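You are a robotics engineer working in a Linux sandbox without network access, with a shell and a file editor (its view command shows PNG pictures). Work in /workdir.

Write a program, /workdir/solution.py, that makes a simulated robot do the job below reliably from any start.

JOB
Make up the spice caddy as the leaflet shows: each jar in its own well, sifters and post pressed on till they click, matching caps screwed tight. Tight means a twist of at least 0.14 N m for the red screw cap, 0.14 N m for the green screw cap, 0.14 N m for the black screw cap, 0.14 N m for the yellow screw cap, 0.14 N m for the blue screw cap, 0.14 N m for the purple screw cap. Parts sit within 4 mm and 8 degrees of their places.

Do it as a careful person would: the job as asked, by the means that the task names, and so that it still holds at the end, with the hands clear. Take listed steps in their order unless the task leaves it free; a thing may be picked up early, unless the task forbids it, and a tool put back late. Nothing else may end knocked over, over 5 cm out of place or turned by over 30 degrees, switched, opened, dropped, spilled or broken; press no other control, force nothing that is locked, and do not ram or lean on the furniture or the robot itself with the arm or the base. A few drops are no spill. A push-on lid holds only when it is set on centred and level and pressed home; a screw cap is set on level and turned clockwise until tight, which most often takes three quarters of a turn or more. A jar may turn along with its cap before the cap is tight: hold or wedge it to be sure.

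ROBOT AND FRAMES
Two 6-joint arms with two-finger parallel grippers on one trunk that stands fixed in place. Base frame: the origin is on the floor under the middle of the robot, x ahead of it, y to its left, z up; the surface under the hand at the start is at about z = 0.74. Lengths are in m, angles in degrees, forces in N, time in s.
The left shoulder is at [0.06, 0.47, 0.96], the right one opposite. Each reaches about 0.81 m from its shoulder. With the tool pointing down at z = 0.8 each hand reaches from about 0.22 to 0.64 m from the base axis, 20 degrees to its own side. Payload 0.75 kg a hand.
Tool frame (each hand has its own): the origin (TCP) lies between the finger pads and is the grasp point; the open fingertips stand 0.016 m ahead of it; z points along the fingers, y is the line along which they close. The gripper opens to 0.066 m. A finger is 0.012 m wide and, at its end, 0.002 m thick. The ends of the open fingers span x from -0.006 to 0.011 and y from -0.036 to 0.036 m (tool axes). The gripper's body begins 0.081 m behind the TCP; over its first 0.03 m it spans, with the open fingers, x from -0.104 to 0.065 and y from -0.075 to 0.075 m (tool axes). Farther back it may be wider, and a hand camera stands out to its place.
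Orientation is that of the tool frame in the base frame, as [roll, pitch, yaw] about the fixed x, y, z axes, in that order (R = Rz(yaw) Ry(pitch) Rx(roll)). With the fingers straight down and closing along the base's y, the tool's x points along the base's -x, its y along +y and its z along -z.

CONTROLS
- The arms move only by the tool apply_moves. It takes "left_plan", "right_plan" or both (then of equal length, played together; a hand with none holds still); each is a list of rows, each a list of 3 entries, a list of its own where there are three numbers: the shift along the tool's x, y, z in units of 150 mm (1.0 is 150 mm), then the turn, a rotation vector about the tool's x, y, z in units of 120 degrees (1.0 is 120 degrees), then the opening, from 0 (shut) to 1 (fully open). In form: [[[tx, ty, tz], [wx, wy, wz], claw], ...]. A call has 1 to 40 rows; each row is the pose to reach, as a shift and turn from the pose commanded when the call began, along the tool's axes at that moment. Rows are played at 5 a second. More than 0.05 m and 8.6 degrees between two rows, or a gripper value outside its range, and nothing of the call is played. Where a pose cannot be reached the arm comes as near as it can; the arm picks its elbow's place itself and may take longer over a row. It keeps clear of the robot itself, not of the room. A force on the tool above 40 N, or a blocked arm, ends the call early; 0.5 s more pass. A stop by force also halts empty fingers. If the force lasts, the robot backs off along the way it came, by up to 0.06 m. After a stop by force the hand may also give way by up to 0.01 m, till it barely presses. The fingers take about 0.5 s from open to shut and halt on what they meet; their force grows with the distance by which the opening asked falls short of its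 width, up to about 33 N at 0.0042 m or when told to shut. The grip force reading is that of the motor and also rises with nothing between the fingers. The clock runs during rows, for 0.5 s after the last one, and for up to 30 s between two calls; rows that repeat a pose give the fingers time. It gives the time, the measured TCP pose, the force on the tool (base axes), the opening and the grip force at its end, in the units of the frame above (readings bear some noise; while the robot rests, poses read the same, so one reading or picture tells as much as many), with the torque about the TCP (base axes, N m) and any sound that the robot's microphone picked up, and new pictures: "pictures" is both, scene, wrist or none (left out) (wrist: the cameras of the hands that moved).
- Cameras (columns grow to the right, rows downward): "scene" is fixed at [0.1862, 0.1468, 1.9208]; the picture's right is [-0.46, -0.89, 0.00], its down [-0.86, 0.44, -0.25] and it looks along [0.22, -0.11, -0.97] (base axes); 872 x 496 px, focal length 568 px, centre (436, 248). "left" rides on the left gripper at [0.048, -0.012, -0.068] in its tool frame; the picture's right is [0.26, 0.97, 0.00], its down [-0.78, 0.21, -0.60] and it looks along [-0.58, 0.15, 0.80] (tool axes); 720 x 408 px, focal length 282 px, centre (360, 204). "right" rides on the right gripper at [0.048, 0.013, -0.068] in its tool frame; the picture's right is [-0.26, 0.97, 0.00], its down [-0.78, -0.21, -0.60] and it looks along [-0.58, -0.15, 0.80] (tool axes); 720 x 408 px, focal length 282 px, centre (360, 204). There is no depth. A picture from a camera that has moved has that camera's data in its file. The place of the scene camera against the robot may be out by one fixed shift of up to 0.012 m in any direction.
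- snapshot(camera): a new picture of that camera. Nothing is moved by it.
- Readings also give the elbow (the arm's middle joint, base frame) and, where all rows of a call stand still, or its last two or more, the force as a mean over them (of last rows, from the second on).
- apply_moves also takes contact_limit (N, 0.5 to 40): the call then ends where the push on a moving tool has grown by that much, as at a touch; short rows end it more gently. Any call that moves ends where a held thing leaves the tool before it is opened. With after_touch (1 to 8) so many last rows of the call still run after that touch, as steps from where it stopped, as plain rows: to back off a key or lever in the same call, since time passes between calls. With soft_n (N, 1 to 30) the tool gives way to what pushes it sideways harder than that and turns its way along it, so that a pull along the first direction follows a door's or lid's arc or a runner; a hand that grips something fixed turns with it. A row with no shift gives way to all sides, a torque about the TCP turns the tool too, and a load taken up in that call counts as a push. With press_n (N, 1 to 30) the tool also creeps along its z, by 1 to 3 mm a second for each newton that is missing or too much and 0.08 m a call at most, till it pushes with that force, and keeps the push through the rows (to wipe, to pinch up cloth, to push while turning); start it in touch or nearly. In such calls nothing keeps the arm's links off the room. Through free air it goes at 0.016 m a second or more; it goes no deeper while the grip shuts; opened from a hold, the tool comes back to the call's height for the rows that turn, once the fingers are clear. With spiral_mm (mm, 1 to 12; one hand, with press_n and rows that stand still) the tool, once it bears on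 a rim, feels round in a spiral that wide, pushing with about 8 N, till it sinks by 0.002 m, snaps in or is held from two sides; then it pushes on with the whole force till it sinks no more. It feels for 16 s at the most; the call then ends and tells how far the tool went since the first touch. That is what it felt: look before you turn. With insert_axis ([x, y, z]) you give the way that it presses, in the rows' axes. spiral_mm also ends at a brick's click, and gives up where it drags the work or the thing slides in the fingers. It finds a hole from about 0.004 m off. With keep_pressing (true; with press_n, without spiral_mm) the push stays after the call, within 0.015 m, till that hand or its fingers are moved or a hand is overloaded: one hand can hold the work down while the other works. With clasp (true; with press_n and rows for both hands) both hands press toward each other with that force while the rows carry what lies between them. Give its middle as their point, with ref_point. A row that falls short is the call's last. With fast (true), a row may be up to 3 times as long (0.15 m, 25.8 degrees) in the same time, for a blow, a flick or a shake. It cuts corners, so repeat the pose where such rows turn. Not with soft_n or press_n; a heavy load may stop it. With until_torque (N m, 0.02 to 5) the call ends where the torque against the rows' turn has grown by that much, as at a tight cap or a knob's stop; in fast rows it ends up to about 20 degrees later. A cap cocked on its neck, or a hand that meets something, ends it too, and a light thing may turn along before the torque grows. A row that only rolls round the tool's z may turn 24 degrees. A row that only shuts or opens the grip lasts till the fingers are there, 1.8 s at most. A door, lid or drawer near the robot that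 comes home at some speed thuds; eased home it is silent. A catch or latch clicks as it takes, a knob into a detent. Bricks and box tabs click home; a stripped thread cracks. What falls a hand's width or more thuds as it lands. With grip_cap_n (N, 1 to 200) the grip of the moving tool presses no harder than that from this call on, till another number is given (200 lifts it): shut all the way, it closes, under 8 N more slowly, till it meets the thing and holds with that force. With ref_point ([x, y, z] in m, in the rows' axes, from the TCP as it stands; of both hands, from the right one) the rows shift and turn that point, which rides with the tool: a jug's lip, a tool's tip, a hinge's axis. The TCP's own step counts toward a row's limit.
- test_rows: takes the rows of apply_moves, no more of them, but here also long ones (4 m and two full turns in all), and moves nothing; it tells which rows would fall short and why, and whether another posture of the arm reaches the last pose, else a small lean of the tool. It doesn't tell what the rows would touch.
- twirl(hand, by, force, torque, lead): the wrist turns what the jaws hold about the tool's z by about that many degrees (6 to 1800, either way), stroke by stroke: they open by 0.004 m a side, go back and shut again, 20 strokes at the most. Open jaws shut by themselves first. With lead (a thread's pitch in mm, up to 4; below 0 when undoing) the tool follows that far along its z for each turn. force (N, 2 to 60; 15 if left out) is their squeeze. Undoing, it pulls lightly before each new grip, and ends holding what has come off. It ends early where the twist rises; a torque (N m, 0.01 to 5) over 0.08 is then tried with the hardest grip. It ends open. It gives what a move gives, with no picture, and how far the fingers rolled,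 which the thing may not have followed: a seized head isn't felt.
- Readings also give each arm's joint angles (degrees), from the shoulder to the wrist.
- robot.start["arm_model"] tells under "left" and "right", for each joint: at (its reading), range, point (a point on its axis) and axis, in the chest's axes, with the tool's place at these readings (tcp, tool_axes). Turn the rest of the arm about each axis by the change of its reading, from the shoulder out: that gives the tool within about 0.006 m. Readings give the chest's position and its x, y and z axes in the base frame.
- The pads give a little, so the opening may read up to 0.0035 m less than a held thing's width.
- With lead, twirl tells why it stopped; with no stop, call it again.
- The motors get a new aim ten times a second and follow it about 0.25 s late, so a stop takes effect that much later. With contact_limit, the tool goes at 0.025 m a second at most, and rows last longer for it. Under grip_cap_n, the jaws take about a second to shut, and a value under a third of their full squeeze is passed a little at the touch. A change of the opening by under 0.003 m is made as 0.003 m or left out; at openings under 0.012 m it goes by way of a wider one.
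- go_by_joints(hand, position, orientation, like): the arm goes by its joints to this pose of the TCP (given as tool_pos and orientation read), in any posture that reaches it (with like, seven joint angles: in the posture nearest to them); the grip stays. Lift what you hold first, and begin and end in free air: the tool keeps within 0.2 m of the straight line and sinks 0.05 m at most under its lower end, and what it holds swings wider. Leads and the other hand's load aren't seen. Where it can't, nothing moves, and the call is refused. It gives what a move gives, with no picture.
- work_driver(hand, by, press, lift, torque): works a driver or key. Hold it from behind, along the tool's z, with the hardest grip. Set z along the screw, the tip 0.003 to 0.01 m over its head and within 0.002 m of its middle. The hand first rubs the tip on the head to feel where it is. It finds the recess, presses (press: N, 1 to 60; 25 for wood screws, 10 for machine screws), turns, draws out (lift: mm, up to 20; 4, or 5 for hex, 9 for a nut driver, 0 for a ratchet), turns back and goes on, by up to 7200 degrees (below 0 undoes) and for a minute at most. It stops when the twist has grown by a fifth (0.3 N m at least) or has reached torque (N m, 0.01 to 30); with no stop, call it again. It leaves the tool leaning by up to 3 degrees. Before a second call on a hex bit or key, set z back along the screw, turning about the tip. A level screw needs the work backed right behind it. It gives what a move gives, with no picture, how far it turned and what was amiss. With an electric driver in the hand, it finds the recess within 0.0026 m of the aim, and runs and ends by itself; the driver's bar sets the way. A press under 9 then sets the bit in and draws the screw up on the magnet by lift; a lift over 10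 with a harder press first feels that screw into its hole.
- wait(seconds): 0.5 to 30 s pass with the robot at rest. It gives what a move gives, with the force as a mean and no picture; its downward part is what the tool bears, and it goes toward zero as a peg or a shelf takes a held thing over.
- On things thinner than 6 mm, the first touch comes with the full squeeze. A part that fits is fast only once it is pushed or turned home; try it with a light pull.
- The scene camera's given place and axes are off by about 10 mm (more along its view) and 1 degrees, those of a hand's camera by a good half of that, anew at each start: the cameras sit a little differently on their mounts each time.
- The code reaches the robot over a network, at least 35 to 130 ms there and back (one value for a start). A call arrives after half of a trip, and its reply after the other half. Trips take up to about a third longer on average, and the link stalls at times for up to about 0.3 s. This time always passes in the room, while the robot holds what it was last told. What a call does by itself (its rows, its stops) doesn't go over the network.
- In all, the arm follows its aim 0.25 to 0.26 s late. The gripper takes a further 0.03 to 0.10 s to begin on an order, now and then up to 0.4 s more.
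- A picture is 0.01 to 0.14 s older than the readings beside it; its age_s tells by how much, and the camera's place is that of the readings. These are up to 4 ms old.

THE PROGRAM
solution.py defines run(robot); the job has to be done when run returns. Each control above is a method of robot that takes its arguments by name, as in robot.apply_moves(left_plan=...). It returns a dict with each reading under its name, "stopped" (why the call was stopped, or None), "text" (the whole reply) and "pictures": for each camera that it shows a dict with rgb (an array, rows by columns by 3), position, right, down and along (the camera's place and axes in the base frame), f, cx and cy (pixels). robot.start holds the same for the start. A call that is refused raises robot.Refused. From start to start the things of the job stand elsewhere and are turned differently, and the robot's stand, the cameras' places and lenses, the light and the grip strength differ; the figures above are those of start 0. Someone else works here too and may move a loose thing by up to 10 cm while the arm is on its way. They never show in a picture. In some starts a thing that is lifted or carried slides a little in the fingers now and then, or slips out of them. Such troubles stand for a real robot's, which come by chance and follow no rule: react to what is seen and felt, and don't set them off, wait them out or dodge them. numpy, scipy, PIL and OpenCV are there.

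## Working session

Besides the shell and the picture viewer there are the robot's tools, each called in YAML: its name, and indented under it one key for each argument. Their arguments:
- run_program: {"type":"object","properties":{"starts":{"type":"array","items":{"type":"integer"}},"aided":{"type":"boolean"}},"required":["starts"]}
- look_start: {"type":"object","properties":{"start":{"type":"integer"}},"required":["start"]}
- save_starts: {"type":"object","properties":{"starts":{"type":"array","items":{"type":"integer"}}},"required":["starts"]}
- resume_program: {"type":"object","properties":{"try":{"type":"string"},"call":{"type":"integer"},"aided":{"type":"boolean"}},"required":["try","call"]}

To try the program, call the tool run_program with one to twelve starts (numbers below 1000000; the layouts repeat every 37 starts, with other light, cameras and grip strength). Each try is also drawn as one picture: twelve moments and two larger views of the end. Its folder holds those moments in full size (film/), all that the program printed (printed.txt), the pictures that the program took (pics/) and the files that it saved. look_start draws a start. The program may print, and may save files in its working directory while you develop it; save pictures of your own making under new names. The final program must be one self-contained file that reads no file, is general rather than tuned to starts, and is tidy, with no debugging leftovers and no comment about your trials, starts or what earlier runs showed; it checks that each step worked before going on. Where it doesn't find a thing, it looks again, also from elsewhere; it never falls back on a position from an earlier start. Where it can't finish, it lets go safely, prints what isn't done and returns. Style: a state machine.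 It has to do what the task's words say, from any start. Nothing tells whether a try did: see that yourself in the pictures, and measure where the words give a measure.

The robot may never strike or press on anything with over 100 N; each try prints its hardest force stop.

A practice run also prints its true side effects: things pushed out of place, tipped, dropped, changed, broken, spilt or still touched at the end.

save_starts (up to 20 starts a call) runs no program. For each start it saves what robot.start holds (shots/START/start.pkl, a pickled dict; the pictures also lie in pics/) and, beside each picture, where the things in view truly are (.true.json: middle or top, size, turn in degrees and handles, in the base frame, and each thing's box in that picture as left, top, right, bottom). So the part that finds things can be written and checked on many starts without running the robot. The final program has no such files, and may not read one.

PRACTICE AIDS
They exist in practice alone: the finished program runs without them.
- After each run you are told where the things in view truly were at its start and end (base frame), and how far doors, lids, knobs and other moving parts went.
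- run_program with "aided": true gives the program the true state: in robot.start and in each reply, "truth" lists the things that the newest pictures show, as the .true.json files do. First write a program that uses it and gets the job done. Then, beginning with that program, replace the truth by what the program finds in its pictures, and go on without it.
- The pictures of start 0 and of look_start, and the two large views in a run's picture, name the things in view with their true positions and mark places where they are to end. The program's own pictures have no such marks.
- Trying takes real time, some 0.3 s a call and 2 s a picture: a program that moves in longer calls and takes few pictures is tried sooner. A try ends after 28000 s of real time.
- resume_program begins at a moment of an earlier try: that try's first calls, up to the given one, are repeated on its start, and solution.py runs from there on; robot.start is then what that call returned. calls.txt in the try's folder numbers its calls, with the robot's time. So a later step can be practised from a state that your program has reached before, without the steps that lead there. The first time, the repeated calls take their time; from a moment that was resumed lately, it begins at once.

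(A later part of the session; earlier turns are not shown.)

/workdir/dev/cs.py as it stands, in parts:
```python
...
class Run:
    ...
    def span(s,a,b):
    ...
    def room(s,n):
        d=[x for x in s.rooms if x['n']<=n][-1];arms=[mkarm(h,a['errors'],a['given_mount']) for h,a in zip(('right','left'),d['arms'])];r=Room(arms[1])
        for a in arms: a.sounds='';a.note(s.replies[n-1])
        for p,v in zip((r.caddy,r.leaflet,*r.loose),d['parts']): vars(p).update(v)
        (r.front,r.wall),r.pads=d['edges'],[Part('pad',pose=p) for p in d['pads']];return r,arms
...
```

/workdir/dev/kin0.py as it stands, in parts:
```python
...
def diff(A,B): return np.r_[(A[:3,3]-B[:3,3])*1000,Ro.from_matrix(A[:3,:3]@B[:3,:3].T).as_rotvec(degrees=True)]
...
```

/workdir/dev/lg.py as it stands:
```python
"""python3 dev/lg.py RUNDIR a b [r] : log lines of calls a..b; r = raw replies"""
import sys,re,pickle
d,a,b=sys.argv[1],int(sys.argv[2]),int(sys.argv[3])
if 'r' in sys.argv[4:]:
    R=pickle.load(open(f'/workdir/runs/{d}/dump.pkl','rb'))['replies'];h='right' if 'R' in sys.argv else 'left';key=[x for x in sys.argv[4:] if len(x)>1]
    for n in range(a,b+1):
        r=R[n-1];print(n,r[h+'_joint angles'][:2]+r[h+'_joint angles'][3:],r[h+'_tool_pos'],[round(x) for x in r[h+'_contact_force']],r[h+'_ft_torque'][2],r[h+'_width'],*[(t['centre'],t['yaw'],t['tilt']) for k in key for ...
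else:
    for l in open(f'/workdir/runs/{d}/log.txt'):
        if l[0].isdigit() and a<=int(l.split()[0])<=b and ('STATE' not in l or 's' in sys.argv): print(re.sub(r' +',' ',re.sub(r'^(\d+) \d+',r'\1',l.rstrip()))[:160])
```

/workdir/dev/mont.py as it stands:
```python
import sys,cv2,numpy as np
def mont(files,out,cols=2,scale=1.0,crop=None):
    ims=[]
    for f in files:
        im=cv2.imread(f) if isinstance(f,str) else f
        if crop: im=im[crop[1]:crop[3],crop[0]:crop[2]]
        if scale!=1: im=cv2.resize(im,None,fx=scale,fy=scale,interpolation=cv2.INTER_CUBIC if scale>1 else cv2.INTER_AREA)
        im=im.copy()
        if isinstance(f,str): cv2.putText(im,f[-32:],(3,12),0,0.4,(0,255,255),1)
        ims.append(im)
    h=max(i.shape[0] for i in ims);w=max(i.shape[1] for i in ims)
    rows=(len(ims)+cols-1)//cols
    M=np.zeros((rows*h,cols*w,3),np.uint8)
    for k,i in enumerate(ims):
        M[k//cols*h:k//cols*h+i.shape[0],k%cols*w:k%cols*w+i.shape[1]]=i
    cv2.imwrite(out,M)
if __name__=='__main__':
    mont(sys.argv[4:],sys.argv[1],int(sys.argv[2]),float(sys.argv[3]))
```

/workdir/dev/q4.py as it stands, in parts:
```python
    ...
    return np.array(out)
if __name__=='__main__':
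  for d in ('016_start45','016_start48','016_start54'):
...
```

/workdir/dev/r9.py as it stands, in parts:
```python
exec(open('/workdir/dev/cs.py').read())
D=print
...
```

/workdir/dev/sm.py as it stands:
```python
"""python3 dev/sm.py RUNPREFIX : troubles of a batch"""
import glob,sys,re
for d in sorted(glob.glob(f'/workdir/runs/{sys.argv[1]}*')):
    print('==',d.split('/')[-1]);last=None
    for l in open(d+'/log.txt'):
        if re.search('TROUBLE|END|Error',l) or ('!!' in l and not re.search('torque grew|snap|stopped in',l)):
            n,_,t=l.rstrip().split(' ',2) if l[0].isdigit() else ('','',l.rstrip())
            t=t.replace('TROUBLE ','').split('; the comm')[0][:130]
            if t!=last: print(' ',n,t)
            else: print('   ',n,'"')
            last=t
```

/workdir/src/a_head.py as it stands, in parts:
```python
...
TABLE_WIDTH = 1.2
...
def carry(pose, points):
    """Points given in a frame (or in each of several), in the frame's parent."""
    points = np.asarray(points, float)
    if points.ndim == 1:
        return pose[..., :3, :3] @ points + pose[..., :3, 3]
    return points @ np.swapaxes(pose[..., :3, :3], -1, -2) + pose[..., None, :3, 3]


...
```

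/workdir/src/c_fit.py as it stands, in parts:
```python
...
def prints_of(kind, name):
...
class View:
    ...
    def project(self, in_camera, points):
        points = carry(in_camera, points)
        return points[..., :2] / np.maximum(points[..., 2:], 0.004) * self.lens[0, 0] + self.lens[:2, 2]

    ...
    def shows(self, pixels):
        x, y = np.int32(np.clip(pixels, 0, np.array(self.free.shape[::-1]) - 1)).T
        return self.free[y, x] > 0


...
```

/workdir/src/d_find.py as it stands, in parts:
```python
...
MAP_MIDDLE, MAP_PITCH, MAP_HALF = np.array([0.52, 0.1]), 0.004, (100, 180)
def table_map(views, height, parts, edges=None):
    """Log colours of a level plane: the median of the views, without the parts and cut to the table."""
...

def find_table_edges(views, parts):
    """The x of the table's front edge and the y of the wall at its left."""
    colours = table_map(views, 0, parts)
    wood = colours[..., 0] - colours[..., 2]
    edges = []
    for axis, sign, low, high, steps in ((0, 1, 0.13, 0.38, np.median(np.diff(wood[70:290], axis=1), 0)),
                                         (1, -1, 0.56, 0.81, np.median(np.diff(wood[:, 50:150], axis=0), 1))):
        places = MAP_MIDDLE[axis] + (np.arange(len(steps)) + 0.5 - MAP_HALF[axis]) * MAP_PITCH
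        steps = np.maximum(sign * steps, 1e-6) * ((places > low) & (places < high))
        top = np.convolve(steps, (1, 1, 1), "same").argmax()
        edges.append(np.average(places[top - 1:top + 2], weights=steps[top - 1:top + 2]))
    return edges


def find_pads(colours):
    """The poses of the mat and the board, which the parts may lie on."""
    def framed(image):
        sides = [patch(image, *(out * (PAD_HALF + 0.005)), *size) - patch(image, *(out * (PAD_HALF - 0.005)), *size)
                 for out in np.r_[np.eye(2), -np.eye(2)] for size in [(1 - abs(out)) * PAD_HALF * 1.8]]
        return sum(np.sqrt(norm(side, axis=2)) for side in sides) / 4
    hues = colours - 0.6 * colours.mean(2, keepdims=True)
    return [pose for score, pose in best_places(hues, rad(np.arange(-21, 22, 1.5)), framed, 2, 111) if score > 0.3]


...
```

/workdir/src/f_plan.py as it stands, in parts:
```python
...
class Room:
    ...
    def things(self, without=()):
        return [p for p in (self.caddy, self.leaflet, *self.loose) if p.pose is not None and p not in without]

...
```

run_program:
  starts: [115,116,117,118,119,120,121,122]
  aided: true

```text
start 115: the program ran to its end; ended at 2013 s after 1478 calls; force stops 0; side effects: none; picture: runs/020_start115/film.png
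truly, at the start (base frame, m): spice caddy middle [0.549, 0.044, 0.769], turned -93.0 degrees; square paprika jar middle [0.639, 0.229, 0.792], turned -17.0 degrees; square thyme jar middle [0.487, 0.591, 0.762], turned -63.0 degrees; square pepper jar middle [0.649, 0.485, 0.802], turned -86.0 degrees; square mustard jar middle [0.573, 0.44, 0.802], turned -80.0 degrees; square salt jar middle [0.382, 0.302, 0.802], turned -22.0 degrees; square onion jar middle [0.507, 0.225, 0.792], turned 41.0 degrees; sifter middle [0.356, 0.084, 0.746], turned -95.0 degrees; red screw cap middle [0.549, -0.312, 0.763], turned 112.0 degrees; sifter middle [0.466, -0.147, 0.746], turned -150.0 degrees; green screw cap middle [0.394, -0.084, 0.753], turned -31.0 degrees; sifter middle [0.486, -0.217, 0.756], turned -126.0 degrees; black screw cap middle [0.446, -0.46, 0.753], turned -156.0 degrees; sifter middle [0.667, -0.411, 0.753], turned 158.0 degrees; yellow screw cap middle [0.544, -0.391, 0.763], turned -86.0 degrees; sifter middle [0.388, -0.363, 0.756], turned -16.0 degrees
truly, at the end (base frame, m): spice caddy middle [0.403, 0.137, 0.769], turned -92.0 degrees; square paprika jar middle [0.36, 0.219, 0.802], turned -5.0 degrees; square thyme jar middle [0.357, 0.139, 0.802], turned -5.0 degrees; square pepper jar middle [0.355, 0.059, 0.802], turned 175.0 degrees; square mustard jar middle [0.452, 0.215, 0.802], turned 175.0 degrees; square salt jar middle [0.449, 0.135, 0.802], turned -94.0 degrees; square onion jar middle [0.447, 0.055, 0.802], turned -5.0 degrees; red screw cap middle [0.36, 0.219, 0.847], turned -5.0 degrees; green screw cap middle [0.357, 0.139, 0.847], turned 146.0 degrees; black screw cap middle [0.355, 0.059, 0.847], turned 144.0 degrees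; yellow screw cap middle [0.452, 0.215, 0.847], turned -140.0 degrees; blue screw cap middle [0.449, 0.135, 0.847], turned -155.0 degrees; purple screw cap middle [0.447, 0.055, 0.847], turned 161.0 degrees; carrying post middle [0.403, 0.137, 0.847], turned -82.0 degrees; bamboo board middle [0.498, -0.318, 0.745], turned -86.0 degrees; slate board middle [0.52, 0.389, 0.745], turned -87.0 degrees

start 116: the program ran to its end; ended at 2187 s after 1484 calls; force stops 0; side effects: none; picture: runs/020_start116/film.png
truly, at the start (base frame, m): spice caddy middle [0.542, 0.045, 0.769], turned -90.0 degrees; square paprika jar middle [0.438, 0.291, 0.802], turned -22.0 degrees; square thyme jar middle [0.713, 0.392, 0.792], turned 101.0 degrees; square pepper jar middle [0.399, 0.49, 0.802], turned -176.0 degrees; square mustard jar middle [0.54, 0.431, 0.802], turned -86.0 degrees; square salt jar middle [0.397, 0.368, 0.802], turned 71.0 degrees; square onion jar middle [0.556, 0.572, 0.762], turned 179.0 degrees; sifter middle [0.398, -0.073, 0.746], turned 172.0 degrees; red screw cap middle [0.717, -0.374, 0.753], turned 43.0 degrees; sifter middle [0.345, -0.411, 0.752], turned -82.0 degrees; green screw cap middle [0.625, -0.26, 0.763], turned -78.0 degrees; sifter middle [0.405, -0.145, 0.746], turned 83.0 degrees; black screw cap middle [0.628, -0.369, 0.763], turned -90.0 degrees; sifter middle [0.413, -0.369, 0.756], turned -166.0 degrees; yellow screw cap middle [0.546, -0.369, 0.763], turned -90.0 degrees; sifter middle [0.571, -0.476, 0.746], turned -77.0 degrees
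truly, at the end (base frame, m): spice caddy middle [0.398, 0.127, 0.769], turned -91.0 degrees; square paprika jar middle [0.354, 0.208, 0.802], turned -4.0 degrees; square thyme jar middle [0.352, 0.128, 0.802], turned 86.0 degrees; square pepper jar middle [0.351, 0.048, 0.802], turned 87.0 degrees; square mustard jar middle [0.446, 0.207, 0.802], turned 177.0 degrees; square salt jar middle [0.444, 0.127, 0.802], turned 86.0 degrees; square onion jar middle [0.443, 0.047, 0.802], turned 86.0 degrees; red screw cap middle [0.354, 0.208, 0.847], turned 51.0 degrees; green screw cap middle [0.352, 0.128, 0.847], turned 147.0 degrees; black screw cap middle [0.351, 0.048, 0.847], turned 133.0 degrees; yellow screw cap middle [0.446, 0.207, 0.847], turned 161.0 degrees; blue screw cap middle [0.444, 0.127, 0.847], turned -94.0 degrees; purple screw cap middle [0.443, 0.047, 0.847], turned -93.0 degrees; carrying post middle [0.398, 0.127, 0.847], turned -131.0 degrees; slate board middle [0.483, 0.386, 0.745], turned -93.0 degrees; tea light middle [0.45, -0.617, 0.748], turned -90.0 degrees

start 117: the program ran to its end; ended at 2030 s after 1470 calls; force stops 0; side effects: none; picture: runs/020_start117/film.png
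truly, at the start (base frame, m): spice caddy middle [0.519, 0.075, 0.769], turned -85.0 degrees; square paprika jar middle [0.489, 0.395, 0.802], turned -40.0 degrees; square thyme jar middle [0.351, 0.225, 0.792], turned -147.0 degrees; square pepper jar middle [0.483, 0.27, 0.792], turned -156.0 degrees; square mustard jar middle [0.519, 0.5, 0.802], turned -95.0 degrees; square salt jar middle [0.433, 0.618, 0.792], turned -156.0 degrees; square onion jar middle [0.611, 0.508, 0.802], turned 107.0 degrees; sifter middle [0.542, -0.1, 0.746], turned -47.0 degrees; red screw cap middle [0.663, -0.268, 0.753], turned 31.0 degrees; sifter middle [0.369, -0.085, 0.746], turned 116.0 degrees; green screw cap middle [0.416, -0.213, 0.763], turned -26.0 degrees; sifter middle [0.316, -0.245, 0.756], turned -122.0 degrees; black screw cap middle [0.551, -0.401, 0.753], turned -17.0 degrees; sifter middle [0.559, -0.187, 0.756], turned -179.0 degrees; yellow screw cap middle [0.496, -0.319, 0.763], turned -90.0 degrees; sifter middle [0.315, -0.003, 0.746], turned -1.0 degrees
truly, at the end (base frame, m): spice caddy middle [0.429, 0.159, 0.769], turned -89.0 degrees; square paprika jar middle [0.381, 0.238, 0.802], turned -91.0 degrees; square thyme jar middle [0.383, 0.158, 0.802], turned 179.0 degrees; square pepper jar middle [0.385, 0.078, 0.802], turned 179.0 degrees; square mustard jar middle [0.473, 0.241, 0.802], turned 179.0 degrees; square salt jar middle [0.475, 0.161, 0.802], turned 89.0 degrees; square onion jar middle [0.477, 0.081, 0.802], turned -1.0 degrees; red screw cap middle [0.381, 0.238, 0.847], turned -46.0 degrees; green screw cap middle [0.383, 0.158, 0.847], turned -153.0 degrees; black screw cap middle [0.385, 0.078, 0.847], turned -133.0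 degrees; yellow screw cap middle [0.473, 0.241, 0.847], turned 178.0 degrees; blue screw cap middle [0.475, 0.161, 0.847], turned -61.0 degrees; purple screw cap middle [0.477, 0.081, 0.847], turned -167.0 degrees; carrying post middle [0.429, 0.159, 0.847], turned -113.0 degrees; slate board middle [0.455, 0.465, 0.745], turned -102.0 degrees; tea light middle [0.4, -0.567, 0.748], turned -90.0 degrees

start 118: the program ran to its end; ended at 2024 s after 1424 calls; force stops 0; side effects: none; picture: runs/020_start118/film.png
truly, at the start (base frame, m): spice caddy middle [0.555, 0.042, 0.769], turned -90.0 degrees; square paprika jar middle [0.53, 0.214, 0.792], turned 171.0 degrees; square thyme jar middle [0.519, 0.281, 0.802], turned -1.0 degrees; square pepper jar middle [0.708, 0.437, 0.792], turned -132.0 degrees; square mustard jar middle [0.555, 0.431, 0.802], turned -84.0 degrees; square salt jar middle [0.381, 0.409, 0.802], turned 24.0 degrees; square onion jar middle [0.427, 0.197, 0.762], turned -85.0 degrees; sifter middle [0.641, -0.353, 0.756], turned -67.0 degrees; red screw cap middle [0.634, -0.141, 0.753], turned 131.0 degrees; sifter middle [0.592, -0.49, 0.746], turned -85.0 degrees; green screw cap middle [0.498, -0.442, 0.753], turned 80.0 degrees; sifter middle [0.446, -0.207, 0.756], turned 0.0 degrees; black screw cap middle [0.716, -0.314, 0.753], turned -143.0 degrees; sifter middle [0.346, -0.124, 0.746], turned 127.0 degrees; yellow screw cap middle [0.546, -0.369, 0.763], turned -90.0 degrees; sifter middle [0.357, -0.009, 0.746], turned -65.0 degrees
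truly, at the end (base frame, m): spice caddy middle [0.402, 0.136, 0.769], turned -90.0 degrees; square paprika jar middle [0.355, 0.215, 0.802], turned 91.0 degrees; square thyme jar middle [0.356, 0.136, 0.802], turned 88.0 degrees; square pepper jar middle [0.357, 0.056, 0.802], turned -92.0 degrees; square mustard jar middle [0.447, 0.217, 0.802], turned 178.0 degrees; square salt jar middle [0.448, 0.137, 0.802], turned -92.0 degrees; square onion jar middle [0.449, 0.057, 0.802], turned 178.0 degrees; red screw cap middle [0.634, -0.141, 0.753], turned 131.0 degrees; green screw cap middle [0.356, 0.136, 0.847], turned -94.0 degrees; black screw cap middle [0.357, 0.056, 0.847], turned 90.0 degrees; yellow screw cap middle [0.447, 0.217, 0.847], turned 179.0 degrees; blue screw cap middle [0.448, 0.137, 0.847], turned -2.0 degrees; sifter middle [0.674, -0.233, 0.755], turned 126.0 degrees; purple screw cap middle [0.449, 0.057, 0.847], turned -46.0 degrees; carrying post middle [0.402, 0.136, 0.847], turned 77.0 degrees; slate board middle [0.499, 0.384, 0.745], turned -91.0 degrees
Not done: the paprika sifter (the paprika sifter is nowhere to be seen)
Not done: the paprika cap (an earlier step is open)

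start 119: the program ran to its end; ended at 2175 s after 1525 calls; force stops 0; side effects: none; picture: runs/020_start119/film.png
truly, at the start (base frame, m): spice caddy middle [0.505, 0.092, 0.769], turned -90.0 degrees; square paprika jar middle [0.484, 0.625, 0.762], turned -108.0 degrees; square thyme jar middle [0.556, 0.274, 0.792], turned -22.0 degrees; square pepper jar middle [0.482, 0.264, 0.792], turned -176.0 degrees; square mustard jar middle [0.491, 0.483, 0.802], turned -84.0 degrees; square salt jar middle [0.395, 0.263, 0.792], turned -146.0 degrees; square onion jar middle [0.494, 0.379, 0.802], turned 152.0 degrees; sifter middle [0.464, -0.318, 0.756], turned 82.0 degrees; red screw cap middle [0.584, -0.191, 0.763], turned -28.0 degrees; sifter middle [0.363, -0.148, 0.756], turned 122.0 degrees; green screw cap middle [0.461, -0.133, 0.763], turned 109.0 degrees; sifter middle [0.319, -0.031, 0.746], turned -103.0 degrees; black screw cap middle [0.373, -0.355, 0.763], turned 0.0 degrees; sifter middle [0.549, -0.076, 0.746], turned -7.0 degrees; yellow screw cap middle [0.525, -0.316, 0.763], turned -86.0 degrees; sifter middle [0.35, -0.269, 0.756], turned -136.0 degrees
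truly, at the end (base frame, m): spice caddy middle [0.439, 0.173, 0.769], turned -92.0 degrees; square paprika jar middle [0.395, 0.254, 0.802], turned -94.0 degrees; square thyme jar middle [0.393, 0.174, 0.802], turned 176.0 degrees; square pepper jar middle [0.391, 0.094, 0.802], turned 86.0 degrees; square mustard jar middle [0.487, 0.251, 0.802], turned 176.0 degrees; square salt jar middle [0.485, 0.171, 0.802], turned 176.0 degrees; square onion jar middle [0.483, 0.091, 0.802], turned 86.0 degrees; red screw cap middle [0.395, 0.254, 0.847], turned -73.0 degrees; green screw cap middle [0.393, 0.174, 0.847], turned 23.0 degrees; black screw cap middle [0.391, 0.094, 0.847], turned 54.0 degrees; yellow screw cap middle [0.487, 0.251, 0.847], turned -145.0 degrees; blue screw cap middle [0.485, 0.171, 0.847], turned -121.0 degrees; purple screw cap middle [0.483, 0.091, 0.847], turned -81.0 degrees; carrying post middle [0.439, 0.173, 0.847], turned -69.0 degrees; slate board middle [0.435, 0.436, 0.745], turned -91.0 degrees; tea light middle [0.4, -0.567, 0.748], turned -90.0 degrees

start 120: the program ran to its end; ended at 2153 s after 1585 calls; force stops 0; side effects: none; picture: runs/020_start120/film.png
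truly, at the start (base frame, m): spice caddy middle [0.505, 0.092, 0.769], turned -90.0 degrees; square paprika jar middle [0.483, 0.364, 0.802], turned -166.0 degrees; square thyme jar middle [0.645, 0.24, 0.762], turned 15.0 degrees; square pepper jar middle [0.422, 0.49, 0.802], turned 176.0 degrees; square salt jar middle [0.41, 0.267, 0.792], turned 112.0 degrees; square onion jar middle [0.551, 0.64, 0.762], turned 145.0 degrees; sifter middle [0.364, -0.174, 0.756], turned 59.0 degrees; red screw cap middle [0.568, -0.284, 0.763], turned 25.0 degrees; sifter middle [0.303, 0.098, 0.746], turned -88.0 degrees; green screw cap middle [0.507, -0.082, 0.753], turned 126.0 degrees; sifter middle [0.548, -0.445, 0.746], turned 162.0 degrees; black screw cap middle [0.658, -0.248, 0.753], turned -55.0 degrees; sifter middle [0.306, -0.016, 0.746], turned -44.0 degrees; yellow screw cap middle [0.496, -0.319, 0.763], turned -90.0 degrees; sifter middle [0.627, -0.164, 0.753], turned -135.0 degrees; blue screw cap middle [0.414, -0.339, 0.763], turned -117.0 degrees
truly, at the end (base frame, m): spice caddy middle [0.434, 0.17, 0.769], turned -92.0 degrees; square paprika jar middle [0.392, 0.251, 0.802], turned 175.0 degrees; square thyme jar middle [0.388, 0.171, 0.802], turned 85.0 degrees; square pepper jar middle [0.385, 0.091, 0.802], turned 85.0 degrees; square mustard jar middle [0.483, 0.248, 0.802], turned 175.0 degrees; square salt jar middle [0.48, 0.168, 0.802], turned 175.0 degrees; square onion jar middle [0.477, 0.088, 0.802], turned 85.0 degrees; red screw cap middle [0.392, 0.251, 0.847], turned -92.0 degrees; green screw cap middle [0.388, 0.171, 0.847], turned -4.0 degrees; black screw cap middle [0.385, 0.091, 0.847], turned 157.0 degrees; yellow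 screw cap middle [0.483, 0.248, 0.847], turned 161.0 degrees; blue screw cap middle [0.48, 0.168, 0.847], turned -170.0 degrees; purple screw cap middle [0.477, 0.088, 0.847], turned 130.0 degrees; carrying post middle [0.434, 0.17, 0.847], turned -76.0 degrees; tea light middle [0.4, -0.567, 0.748], turned -90.0 degrees; slate board middle [0.458, 0.443, 0.745], turned -93.0 degrees

start 121: the program ran to its end; ended at 2476 s after 1683 calls; force stops 0; side effects: none; picture: runs/020_start121/film.png
truly, at the start (base frame, m): spice caddy middle [0.493, 0.135, 0.769], turned -90.0 degrees; square paprika jar middle [0.476, 0.694, 0.762], turned 56.0 degrees; square thyme jar middle [0.552, 0.467, 0.802], turned 157.0 degrees; square pepper jar middle [0.606, 0.318, 0.762], turned -84.0 degrees; square mustard jar middle [0.514, 0.545, 0.802], turned -77.0 degrees; square salt jar middle [0.336, 0.306, 0.792], turned -73.0 degrees; square onion jar middle [0.384, 0.462, 0.802], turned 62.0 degrees; sifter middle [0.309, 0.205, 0.746], turned 140.0 degrees; red screw cap middle [0.508, -0.149, 0.763], turned 116.0 degrees; sifter middle [0.573, -0.259, 0.756], turned -101.0 degrees; green screw cap middle [0.46, -0.052, 0.753], turned 12.0 degrees; sifter middle [0.296, 0.074, 0.746], turned -93.0 degrees; black screw cap middle [0.575, -0.353, 0.753], turned 147.0 degrees; sifter middle [0.365, -0.392, 0.746], turned 112.0 degrees; yellow screw cap middle [0.496, -0.269, 0.763], turned -90.0 degrees; sifter middle [0.464, -0.347, 0.746], turned -76.0 degrees
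truly, at the end (base frame, m): spice caddy middle [0.445, 0.179, 0.769], turned -91.0 degrees; square paprika jar middle [0.476, 0.694, 0.762], turned 56.0 degrees; square thyme jar middle [0.399, 0.18, 0.802], turned 177.0 degrees; square pepper jar middle [0.398, 0.1, 0.802], turned 177.0 degrees; square mustard jar middle [0.492, 0.259, 0.802], turned -93.0 degrees; square salt jar middle [0.491, 0.179, 0.802], turned -3.0 degrees; square onion jar middle [0.49, 0.099, 0.802], turned -3.0 degrees; red screw cap middle [0.508, -0.149, 0.763], turned 116.0 degrees; green screw cap middle [0.399, 0.18, 0.847], turned 147.0 degrees; black screw cap middle [0.398, 0.1, 0.847], turned 16.0 degrees; yellow screw cap middle [0.492, 0.259, 0.847], turned 148.0 degrees; blue screw cap middle [0.491, 0.179, 0.847], turned -48.0 degrees; sifter middle [0.632, -0.176, 0.752], turned -83.0 degrees; purple screw cap middle [0.49, 0.099, 0.847], turned 87.0 degrees; carrying post middle [0.445, 0.179, 0.847], turned 101.0 degrees; tea light middle [0.4, -0.517, 0.748], turned -90.0 degrees
Not done: the paprika jar (the paprika jar is nowhere to be seen)
Not done: the paprika sifter (an earlier step is open)
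Not done: the paprika cap (an earlier step is open)

start 122: the program ran to its end; ended at 2127 s after 1499 calls; force stops 0; side effects: none; picture: runs/020_start122/film.png
truly, at the start (base frame, m): spice caddy middle [0.501, 0.099, 0.769], turned -86.0 degrees; square paprika jar middle [0.413, 0.525, 0.802], turned -131.0 degrees; square thyme jar middle [0.522, 0.419, 0.802], turned -107.0 degrees; square pepper jar middle [0.323, 0.147, 0.792], turned 126.0 degrees; square mustard jar middle [0.502, 0.484, 0.802], turned -80.0 degrees; square salt jar middle [0.464, 0.269, 0.792], turned 88.0 degrees; square onion jar middle [0.343, 0.276, 0.796], turned -34.0 degrees; sifter middle [0.304, -0.215, 0.756], turned -83.0 degrees; red screw cap middle [0.619, -0.216, 0.763], turned -70.0 degrees; sifter middle [0.403, -0.171, 0.756], turned -31.0 degrees; green screw cap middle [0.614, -0.092, 0.753], turned 122.0 degrees; sifter middle [0.307, -0.281, 0.756], turned -64.0 degrees; black screw cap middle [0.572, -0.351, 0.763], turned 2.0 degrees; sifter middle [0.323, -0.091, 0.746], turned -42.0 degrees; yellow screw cap middle [0.496, -0.319, 0.763], turned -90.0 degrees; sifter middle [0.398, -0.45, 0.746], turned -85.0 degrees
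truly, at the end (base frame, m): spice caddy middle [0.403, 0.128, 0.769], turned -85.0 degrees; square paprika jar middle [0.349, 0.203, 0.802], turned 93.0 degrees; square thyme jar middle [0.357, 0.124, 0.802], turned -178.0 degrees; square pepper jar middle [0.364, 0.044, 0.802], turned 92.0 degrees; square mustard jar middle [0.441, 0.212, 0.802], turned -87.0 degrees; square salt jar middle [0.448, 0.132, 0.802], turned 2.0 degrees; square onion jar middle [0.456, 0.052, 0.802], turned -87.0 degrees; red screw cap middle [0.349, 0.203, 0.847], turned 153.0 degrees; green screw cap middle [0.357, 0.124, 0.847], turned -12.0 degrees; black screw cap middle [0.364, 0.044, 0.847], turned -132.0 degrees; yellow screw cap middle [0.441, 0.212, 0.847], turned -178.0 degrees; blue screw cap middle [0.448, 0.132, 0.847], turned 2.0 degrees; purple screw cap middle [0.456, 0.052, 0.847], turned 168.0 degrees; carrying post middle [0.403, 0.128, 0.847], turned -8.0 degrees; tea light middle [0.4, -0.567, 0.748], turned -90.0 degrees; slate board middle [0.449, 0.433, 0.745], turned -87.0 degrees
```

```bash
cd /workdir; python3 dev/sm.py 020; grep -h " room " runs/020*/log.txt
```

```text
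== 020_start115
  928 salt cap the salt cap is not where it was
  1478 END real 2677 cpu 157 rss 211
== 020_start116
  1484 END real 2907 cpu 149 rss 232
== 020_start117
  1470 END real 2757 cpu 167 rss 227
== 020_start118
  114 paprika sifter the paprika sifter is nowhere to be seen
    146 "
    180 "
  1345 post the fingers did not get round the post
  1424 END real 2642 cpu 169 rss 361
== 020_start119
  530 onion sifter the onion sifter is not where it was
  1208 pepper cap the pepper cap is not to be seen on its jar
  1525 END real 2865 cpu 175 rss 216
== 020_start120
  821 onion cap the onion cap is not where it was
  1585 END real 2895 cpu 186 rss 234
== 020_start121
  334 mustard jar the mustard jar does not go in
    423 "
  636 paprika jar the paprika jar is not where it was
  679 paprika jar the paprika jar is nowhere to be seen
    720 "
    760 "
  1597 post stopped in row 4 (left hand): the held thing left the tool
  1683 END real 3053 cpu 220 rss 285
== 020_start122
  903 salt cap the salt cap is not where it was
  1499 END real 2870 cpu 164 rss 350
79 158 room [0.298 0.64 ] 2 [0.764 0.092] 
78 162 room [0.293 0.652] 2 [0.74 0.04] 
83 174 room [0.246 0.694] 2 [0.704 0.056] 
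82 174 room [0.292 0.643] 2 [0.724 0.064] 
87 182 room [0.247 0.692] 2 [0.664 0.132] 
83 180 room [0.251 0.693] 2 [0.712 0.128] 
93 200 room [0.247 0.635] 2 [0.708 0.12 ] 
78 159 room [0.243 0.695] 2 [0.684 0.104] 
```

```bash
cd /workdir && cat > dev/r10.py <<'EOF'
"""python3 dev/r10.py RUNDIR a b x y z : crops of a point in the views of calls a..b"""
exec(open('/workdir/dev/cs.py').read())
def crops(d,a,b,P,half=.07,most=6):
    R=Run(d);out=[]
    for v in R.span(a,b):
        c=v.project(inv(v.camera),[P]);z=carry(inv(v.camera),np.array(P))[2]
        if z>.03 and v.shows(c)[0]:
            c=c[0];k=100/(half*282/z);A=np.array([[k,0,100-k*c[0]],[0,k,100-k*c[1]]]);im=cv2.warpAffine(v.rgb[...,::-1],A,(200,200),flags=cv2.INTER_CUBIC)
            im=np.uint8(np.clip(im*(230/max(60,np.percentile(im,99))),0,255));dd=norm(v.camera[:3,3]-P);cv2.putText(im,'%d d%.2f'%(v.n,dd),(3,14),0,.45,(0,255,255));out.append((dd,v.n,im))
    print(d,len(out));return ([o[2] for o in sorted(out,key=lambda o:o[0])]+[np.zeros((200,200,3),np.uint8)]*most)[:most]
if __name__=='__main__' and len(sys.argv)>1: mont(crops(sys.argv[1],int(sys.argv[2]),int(sys.argv[3]),list(map(float,sys.argv[4:7]))),'v/q.png',6)
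elif __name__=='__main__': mont(crops('020_start118',1,170,(.674,-.233,.755))+crops('020_start121',1,170,(.476,.694,.762)),'v/q.png',6)
EOF
python3 dev/r10.py
```

```text
020_start118 16
020_start121 9
```

View /workdir/v/q.png

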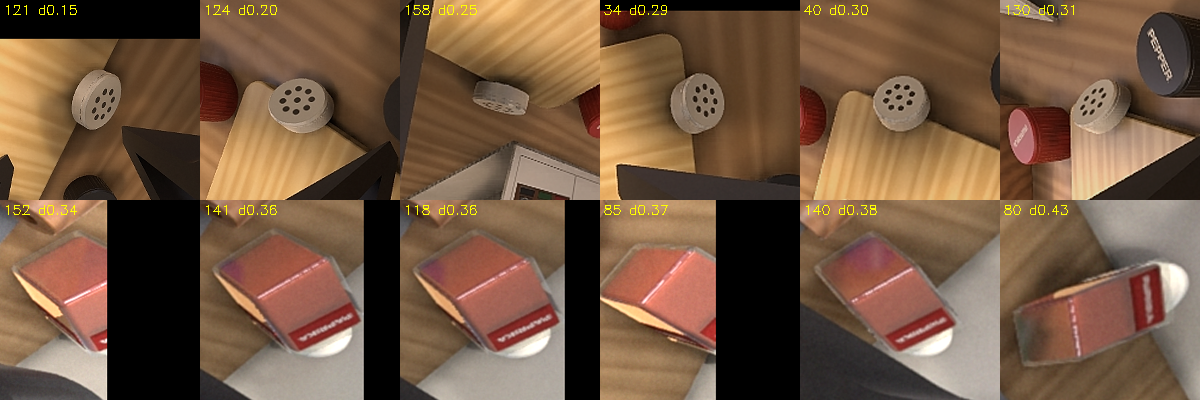

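```bash
cd /workdir && cat > dev/r11.py <<'EOF'
exec(open('/workdir/dev/cs.py').read())
R=Run('020_start121');V=R.span(1,93);room,arms=R.room(93);parts=[p for p in room.things() if prints_of(p.kind,p.name)]
c=table_map(V,0,parts);im=np.uint8(np.exp(c)-3)[...,::-1];print(find_table_edges(V,parts),len(V))
wood=c[...,0]-c[...,2];print(np.median(wood[285:360:2,50:150],1).round(2))
cv2.imwrite('v/q.png',cv2.resize(np.rot90(im,1)[:,::-1],None,fx=2.5,fy=2.5))
EOF
python3 dev/r11.py; python3 dev/lg.py 020_start121 255 470 | grep -v "update caddy\|route" | cut -c1-140 | head -64
```

```text
[np.float64(0.246817915657681), np.float64(0.6319489687166949)] 40
[-0.03 -0.02 -0.02 -0.02 -0.02 -0.02 -0.03 -0.02 -0.04 -0.04  0.07  0.5   0.54  0.58  0.58  0.56  0.55  0.55  0.55  0.55  0.55  0.55  0.53  0.52  0.52  0.51  0.49  0.39  0.39  0.39  0.39  0.39  0.39
  0.39  0.39  0.39  0.39  0.39]
259 creep 5.8/1.2 5.6/1.4 3.3/1.4 3.2/1.3 3.2/1.0 [-2. 4. 13.]
264 creep 2.9/1.9 2.0/1.5 1.1/0.9 [-3. 2. 0.]
270 creep 5.9/1.7 5.8/1.6 3.7/0.8 3.7/0.8 3.7/0.8 3.3/0.8 [ 4. 1. 13.]
274 creep 1.6/3.1 0.4/0.9 [-3. 2. -0.]
277 creep 7.9/2.1 8.0/2.3 8.0/2.2 [-6. 2. 8.]
283 creep 3.6/1.3 2.2/1.2 2.3/0.7 0.5/0.1 [ 7. -1. -4.]
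287 creep 4.5/0.2 3.8/0.5 3.7/0.6 3.7/0.6 [-3. 3. 8.]
295 creep 5.8/1.4 4.6/0.9 2.2/0.4 0.2/1.9 0.1/1.6 0.0/1.0 [-3. 0. -1.]
300 creep 5.7/0.4 5.6/0.5 3.0/1.8 3.0/1.8 2.9/1.8 [-0. 3. 15.]
307 creep 4.2/1.3 3.6/1.2 3.2/1.4 3.0/1.4 1.3/0.5 [ 5. 0. -2.]
311 creep 4.5/1.1 3.8/1.0 3.6/0.9 3.4/0.7 [-3. 4. 16.]
317 creep 5.2/2.6 2.2/3.2 2.1/2.6 1.4/0.8 [ 7. -3. -4.]
322 creep 5.6/0.1 3.4/0.3 3.3/0.3 3.2/0.2 2.9/0.2 [-3. 2. 12.]
327 creep 2.6/1.3 3.0/1.1 0.8/0.9 [-2. 1. -0.]
331 creep 3.7/1.8 3.6/1.3 3.5/1.2 3.2/1.1 [ 0. 4. 16.]
334 TROUBLE mustard jar the mustard jar does not go in
346 creep 8.5/3.7 6.9/3.0 1.9/0.3 [ 0. -2. -1.]
351 creep 6.3/1.0 4.0/0.5 3.9/0.6 3.9/0.6 3.9/0.7 [-2. 0. 14.]
355 creep 3.6/0.2 0.5/0.5 [ 9. -4. -3.]
360 creep 4.8/0.3 3.9/0.6 3.9/0.6 3.9/0.6 4.4/0.3 [ 9. -3. 9.]
365 creep 4.2/0.9 1.3/1.8 -1.2/0.5 [-10. 3. -0.]
369 creep 3.8/0.5 3.8/0.6 3.7/0.5 3.7/0.6 [ 1. 1. 10.]
373 creep 2.0/0.9 1.7/0.3 [ 5. -2. -3.]
379 creep 7.4/1.8 5.5/0.8 4.4/1.0 4.3/0.9 4.5/0.8 4.6/0.7 [-1. 1. 8.]
384 creep 3.4/2.3 2.5/0.3 -0.1/0.6 [-8. 4. -2.]
389 creep 4.6/0.9 3.7/1.1 3.7/1.2 3.7/1.3 3.7/1.2 [-6. 3. 10.]
395 creep 5.1/1.5 3.3/0.7 3.2/0.9 -0.8/0.5 [10. -2. -2.]
399 creep 4.2/1.7 4.3/1.8 4.3/1.9 4.3/1.8 [ 2. -1. 13.]
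403 creep 3.7/2.5 1.0/0.7 [-7. 2. -0.]
408 creep 5.4/0.9 3.9/1.2 3.8/1.3 3.7/1.6 3.7/1.4 [-1. 0. 10.]
414 creep 3.2/2.5 3.3/1.5 3.3/1.1 1.9/0.3 [11. -4. -2.]
420 creep 5.4/0.8 6.2/1.6 3.8/2.4 3.6/2.3 3.7/2.6 3.6/2.7 [-1. 2. 8.]
423 TROUBLE mustard jar the mustard jar does not go in
433 creep 10.5/1.2 4.8/1.5 4.5/1.4 4.4/1.4 4.1/1.0 [ 2. -1. 14.]
438 update mustard jar p0.0/0.0 o0.50/19 w0 [0.386 0.4182 0.8015] t0.1 err[ 9 -6 -1] tt0 #28 moved [-0.8 -1.1 -0.5]
438 plans mustard jar [(0.1, 'left', 0, True)]
442 update mustard jar p0.0/1.0 o0.06/23 w0 [0.3834 0.4175 0.803 ] t0.2 err[ 6 -6 1] tt0 #30 moved [-2.7 -0.9 1.5]
444 update mustard jar p1.0/1.0 o0.82/67 w2 [0.3803 0.4231 0.8011] t0.8 err[ 3 -1 -1] tt0 #31 moved [-5.3 5.4 -0.3]
452 creep 40.3/1.5 21.3/1.5 10.9/1.3 4.3/1.3 1.4/1.2 0.1/1.2 [ 1. -1. 2.]
453 grip 0.043
455 hold mustard jar p1.0/1.0 o0.86/37 w1 [0.3797 0.4233 0.8274] t0.7 err[ 3 -2 -1] tt0 #32 slid [ 1.3 1.3 -0.3 0.3 0.6 -1. ] 0.043
464 hold mustard jar p1.0/1.0 o0.72/41 w1 [0.4935 0.2579 0.837 ] t6.0 err[ 2 -2 -1] tt5 #38 slid [ 0.1 5.9 1. -0.9 -0.2 7.4] 0.043
466 hold mustard jar p1.0/1.0 o0.82/41 w1 [0.494 0.2575 0.8461] t1.2 err[ 2 -2 -1] tt1 #40 slid [-1.2 -0.1 0. 0.1 -0.4 -0.1] 0.043
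```

View /workdir/v/q.png

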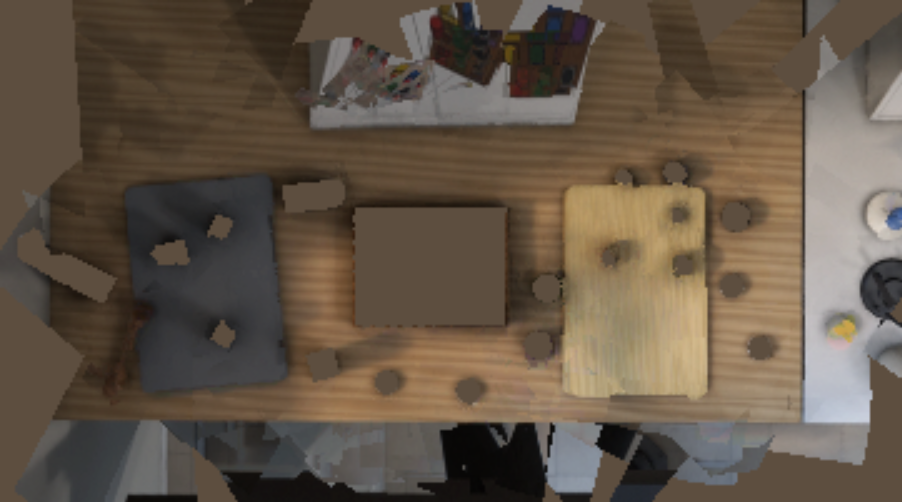

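```bash
cd /workdir && python3 dev/lg.py 020_start121 225 256 | grep -v "route" | cut -c1-140 ; python3 - <<'EOF'
from dev.ed import *
cut('d','''def find_table_edges''','''def find_pads''','''def find_table_edges(views, parts):
    """The x of the table's front edge and the y of the wall at its left, which its right edge tells too."""
    colours = table_map(views, 0, parts)
    wood = colours[..., 0] - colours[..., 2]
    ahead, leftward = np.median(np.diff(wood[70:290], axis=1), 0), np.median(np.diff(wood[:, 50:150], axis=0), 1)
    edges = []
    for axis, low, high, steps in ((0, 0.13, 0.38, ahead),
                                   (1, 0.56, 0.81, np.roll(leftward, round(TABLE_WIDTH / MAP_PITCH)) - leftward)):
        places = MAP_MIDDLE[axis] + (np.arange(len(steps)) + 0.5 - MAP_HALF[axis]) * MAP_PITCH
        steps = np.maximum(steps, 1e-6) * ((places > low) & (places < high))
        top = np.convolve(steps, (1, 1, 1), "same").argmax()
        edges.append(np.average(places[top - 1:top + 2], weights=steps[top - 1:top + 2]))
    return edges


''')
EOF
cat > dev/r12.py <<'EOF'
exec(open('/workdir/dev/cs.py').read())
for d in sorted(glob.glob('runs/0[12][90]_*')):
    R=Run(d[5:]);n=R.rooms[1]['n'];V=R.span(1,n);room,arms=R.room(n);parts=[p for p in room.things() if prints_of(p.kind,p.name)]
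    c=table_map(V,0,parts);wood=c[...,0]-c[...,2];s=np.median(np.diff(wood[:,50:150],axis=0),1);s3=np.convolve(s,(1,1,1),'same');y=.1+(np.arange(len(s))+.5-180)*.004
    i=s3[:50].argmax();j=295+s3[295:].argmin()
    print(d[-3:],np.round(find_table_edges(V,parts),3),'old %.3f'%room.wall,'right %.3f %.2f'%(y[i],s3[i]),'left %.3f %.2f'%(y[j],s3[j]))
EOF
python3 dev/r12.py
```

```text
227 update mustard jar p0.0/0.0 o0.50/39 w0 [0.5165 0.5436 0.7989] t0.5 err[ 2 -1 -3] tt0 #24 moved [ 0.4 0.5 -3.1]
229 update mustard jar p0.0/0.0 o0.71/60 w2 [0.5176 0.542 0.8012] t1.7 err[ 4 -3 -1] tt0 #25 moved [ 2.2 -2.3 2.3]
237 creep 43.5/2.6 23.8/1.6 12.4/0.7 5.1/1.0 1.2/2.4 -0.0/1.1 [0. 0. 2.]
238 grip 0.043
245 update caddy p5.0/5.0 o0.00/0 w2 [0.4469 0.1776 0.7586] t0.2 err[ 2 -1 0] tt0 #26 moved [ 0.2 0.2 -0.5]
254 creep 8.9/4.2 5.5/2.9 4.1/1.3 5.0/3.1 2.2/0.8 -0.8/1.5 -1.1/0.9 [-0. -0. 1.]Traceback (most recent call last):
  File "/workdir/dev/r12.py", line 3, in <module>
    R=Run(d[5:]);n=R.rooms[1]['n'];V=R.span(1,n);room,arms=R.room(n);parts=[p for p in room.things() if prints_of(p.kind,p.name)]
  File "<string>", line 14, in __init__
FileNotFoundError: [Errno 2] No such file or directory: '/workdir/runs/010_start6/dump.pkl'
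```

```bash
cd /workdir && sed -i "s#glob.glob('runs/0\[12\]\[90\]_\*')#glob.glob('runs/019_*')+glob.glob('runs/020_*')#" dev/r12.py && python3 dev/r12.py; grep -h "plans .* jar" runs/020*/log.txt | grep -o "[0-9]*, True" | sort | uniq -c;  grep "plans mustard jar" runs/020_start121/log.txt
```

```text
107 [0.245 0.691] old 0.695 right -0.510 0.48 left 0.694 -0.34
108 [0.199 0.693] old 0.697 right -0.506 0.48 left 0.698 -0.37
109 [0.239 0.698] old 0.705 right -0.502 0.46 left 0.706 -0.36
110 [0.244 0.693] old 0.697 right -0.506 0.48 left 0.698 -0.34
111 [0.246 0.686] old 0.689 right -0.514 0.37 left 0.690 -0.35
112 [0.251 0.642] old 0.645 right -0.558 0.41 left 0.646 -0.38
113 [0.25  0.686] old 0.690 right -0.514 0.41 left 0.690 -0.37
114 [0.251 0.693] old 0.695 right -0.506 0.39 left 0.694 -0.35
115 [0.298 0.638] old 0.640 right -0.562 0.36 left 0.642 -0.33
116 [0.293 0.649] old 0.652 right -0.554 0.36 left 0.650 -0.34
117 [0.246 0.692] old 0.694 right -0.510 0.39 left 0.694 -0.36
118 [0.292 0.638] old 0.643 right -0.562 0.43 left 0.642 -0.33
119 [0.247 0.689] old 0.692 right -0.510 0.45 left 0.690 -0.35
120 [0.251 0.69 ] old 0.693 right -0.510 0.45 left 0.694 -0.37
121 [0.247 0.738] old 0.635 right -0.462 0.41 left 0.634 -0.01
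122 [0.243 0.69 ] old 0.695 right -0.510 0.48 left 0.694 -0.24
     35 0, True
      2 15, True
      4 30, True
      7 45, True
223 392 plans mustard jar [(4.1, 'left', 30, True), (7.0, 'left', 30, False)]
438 627 plans mustard jar [(0.1, 'left', 0, True)]
```

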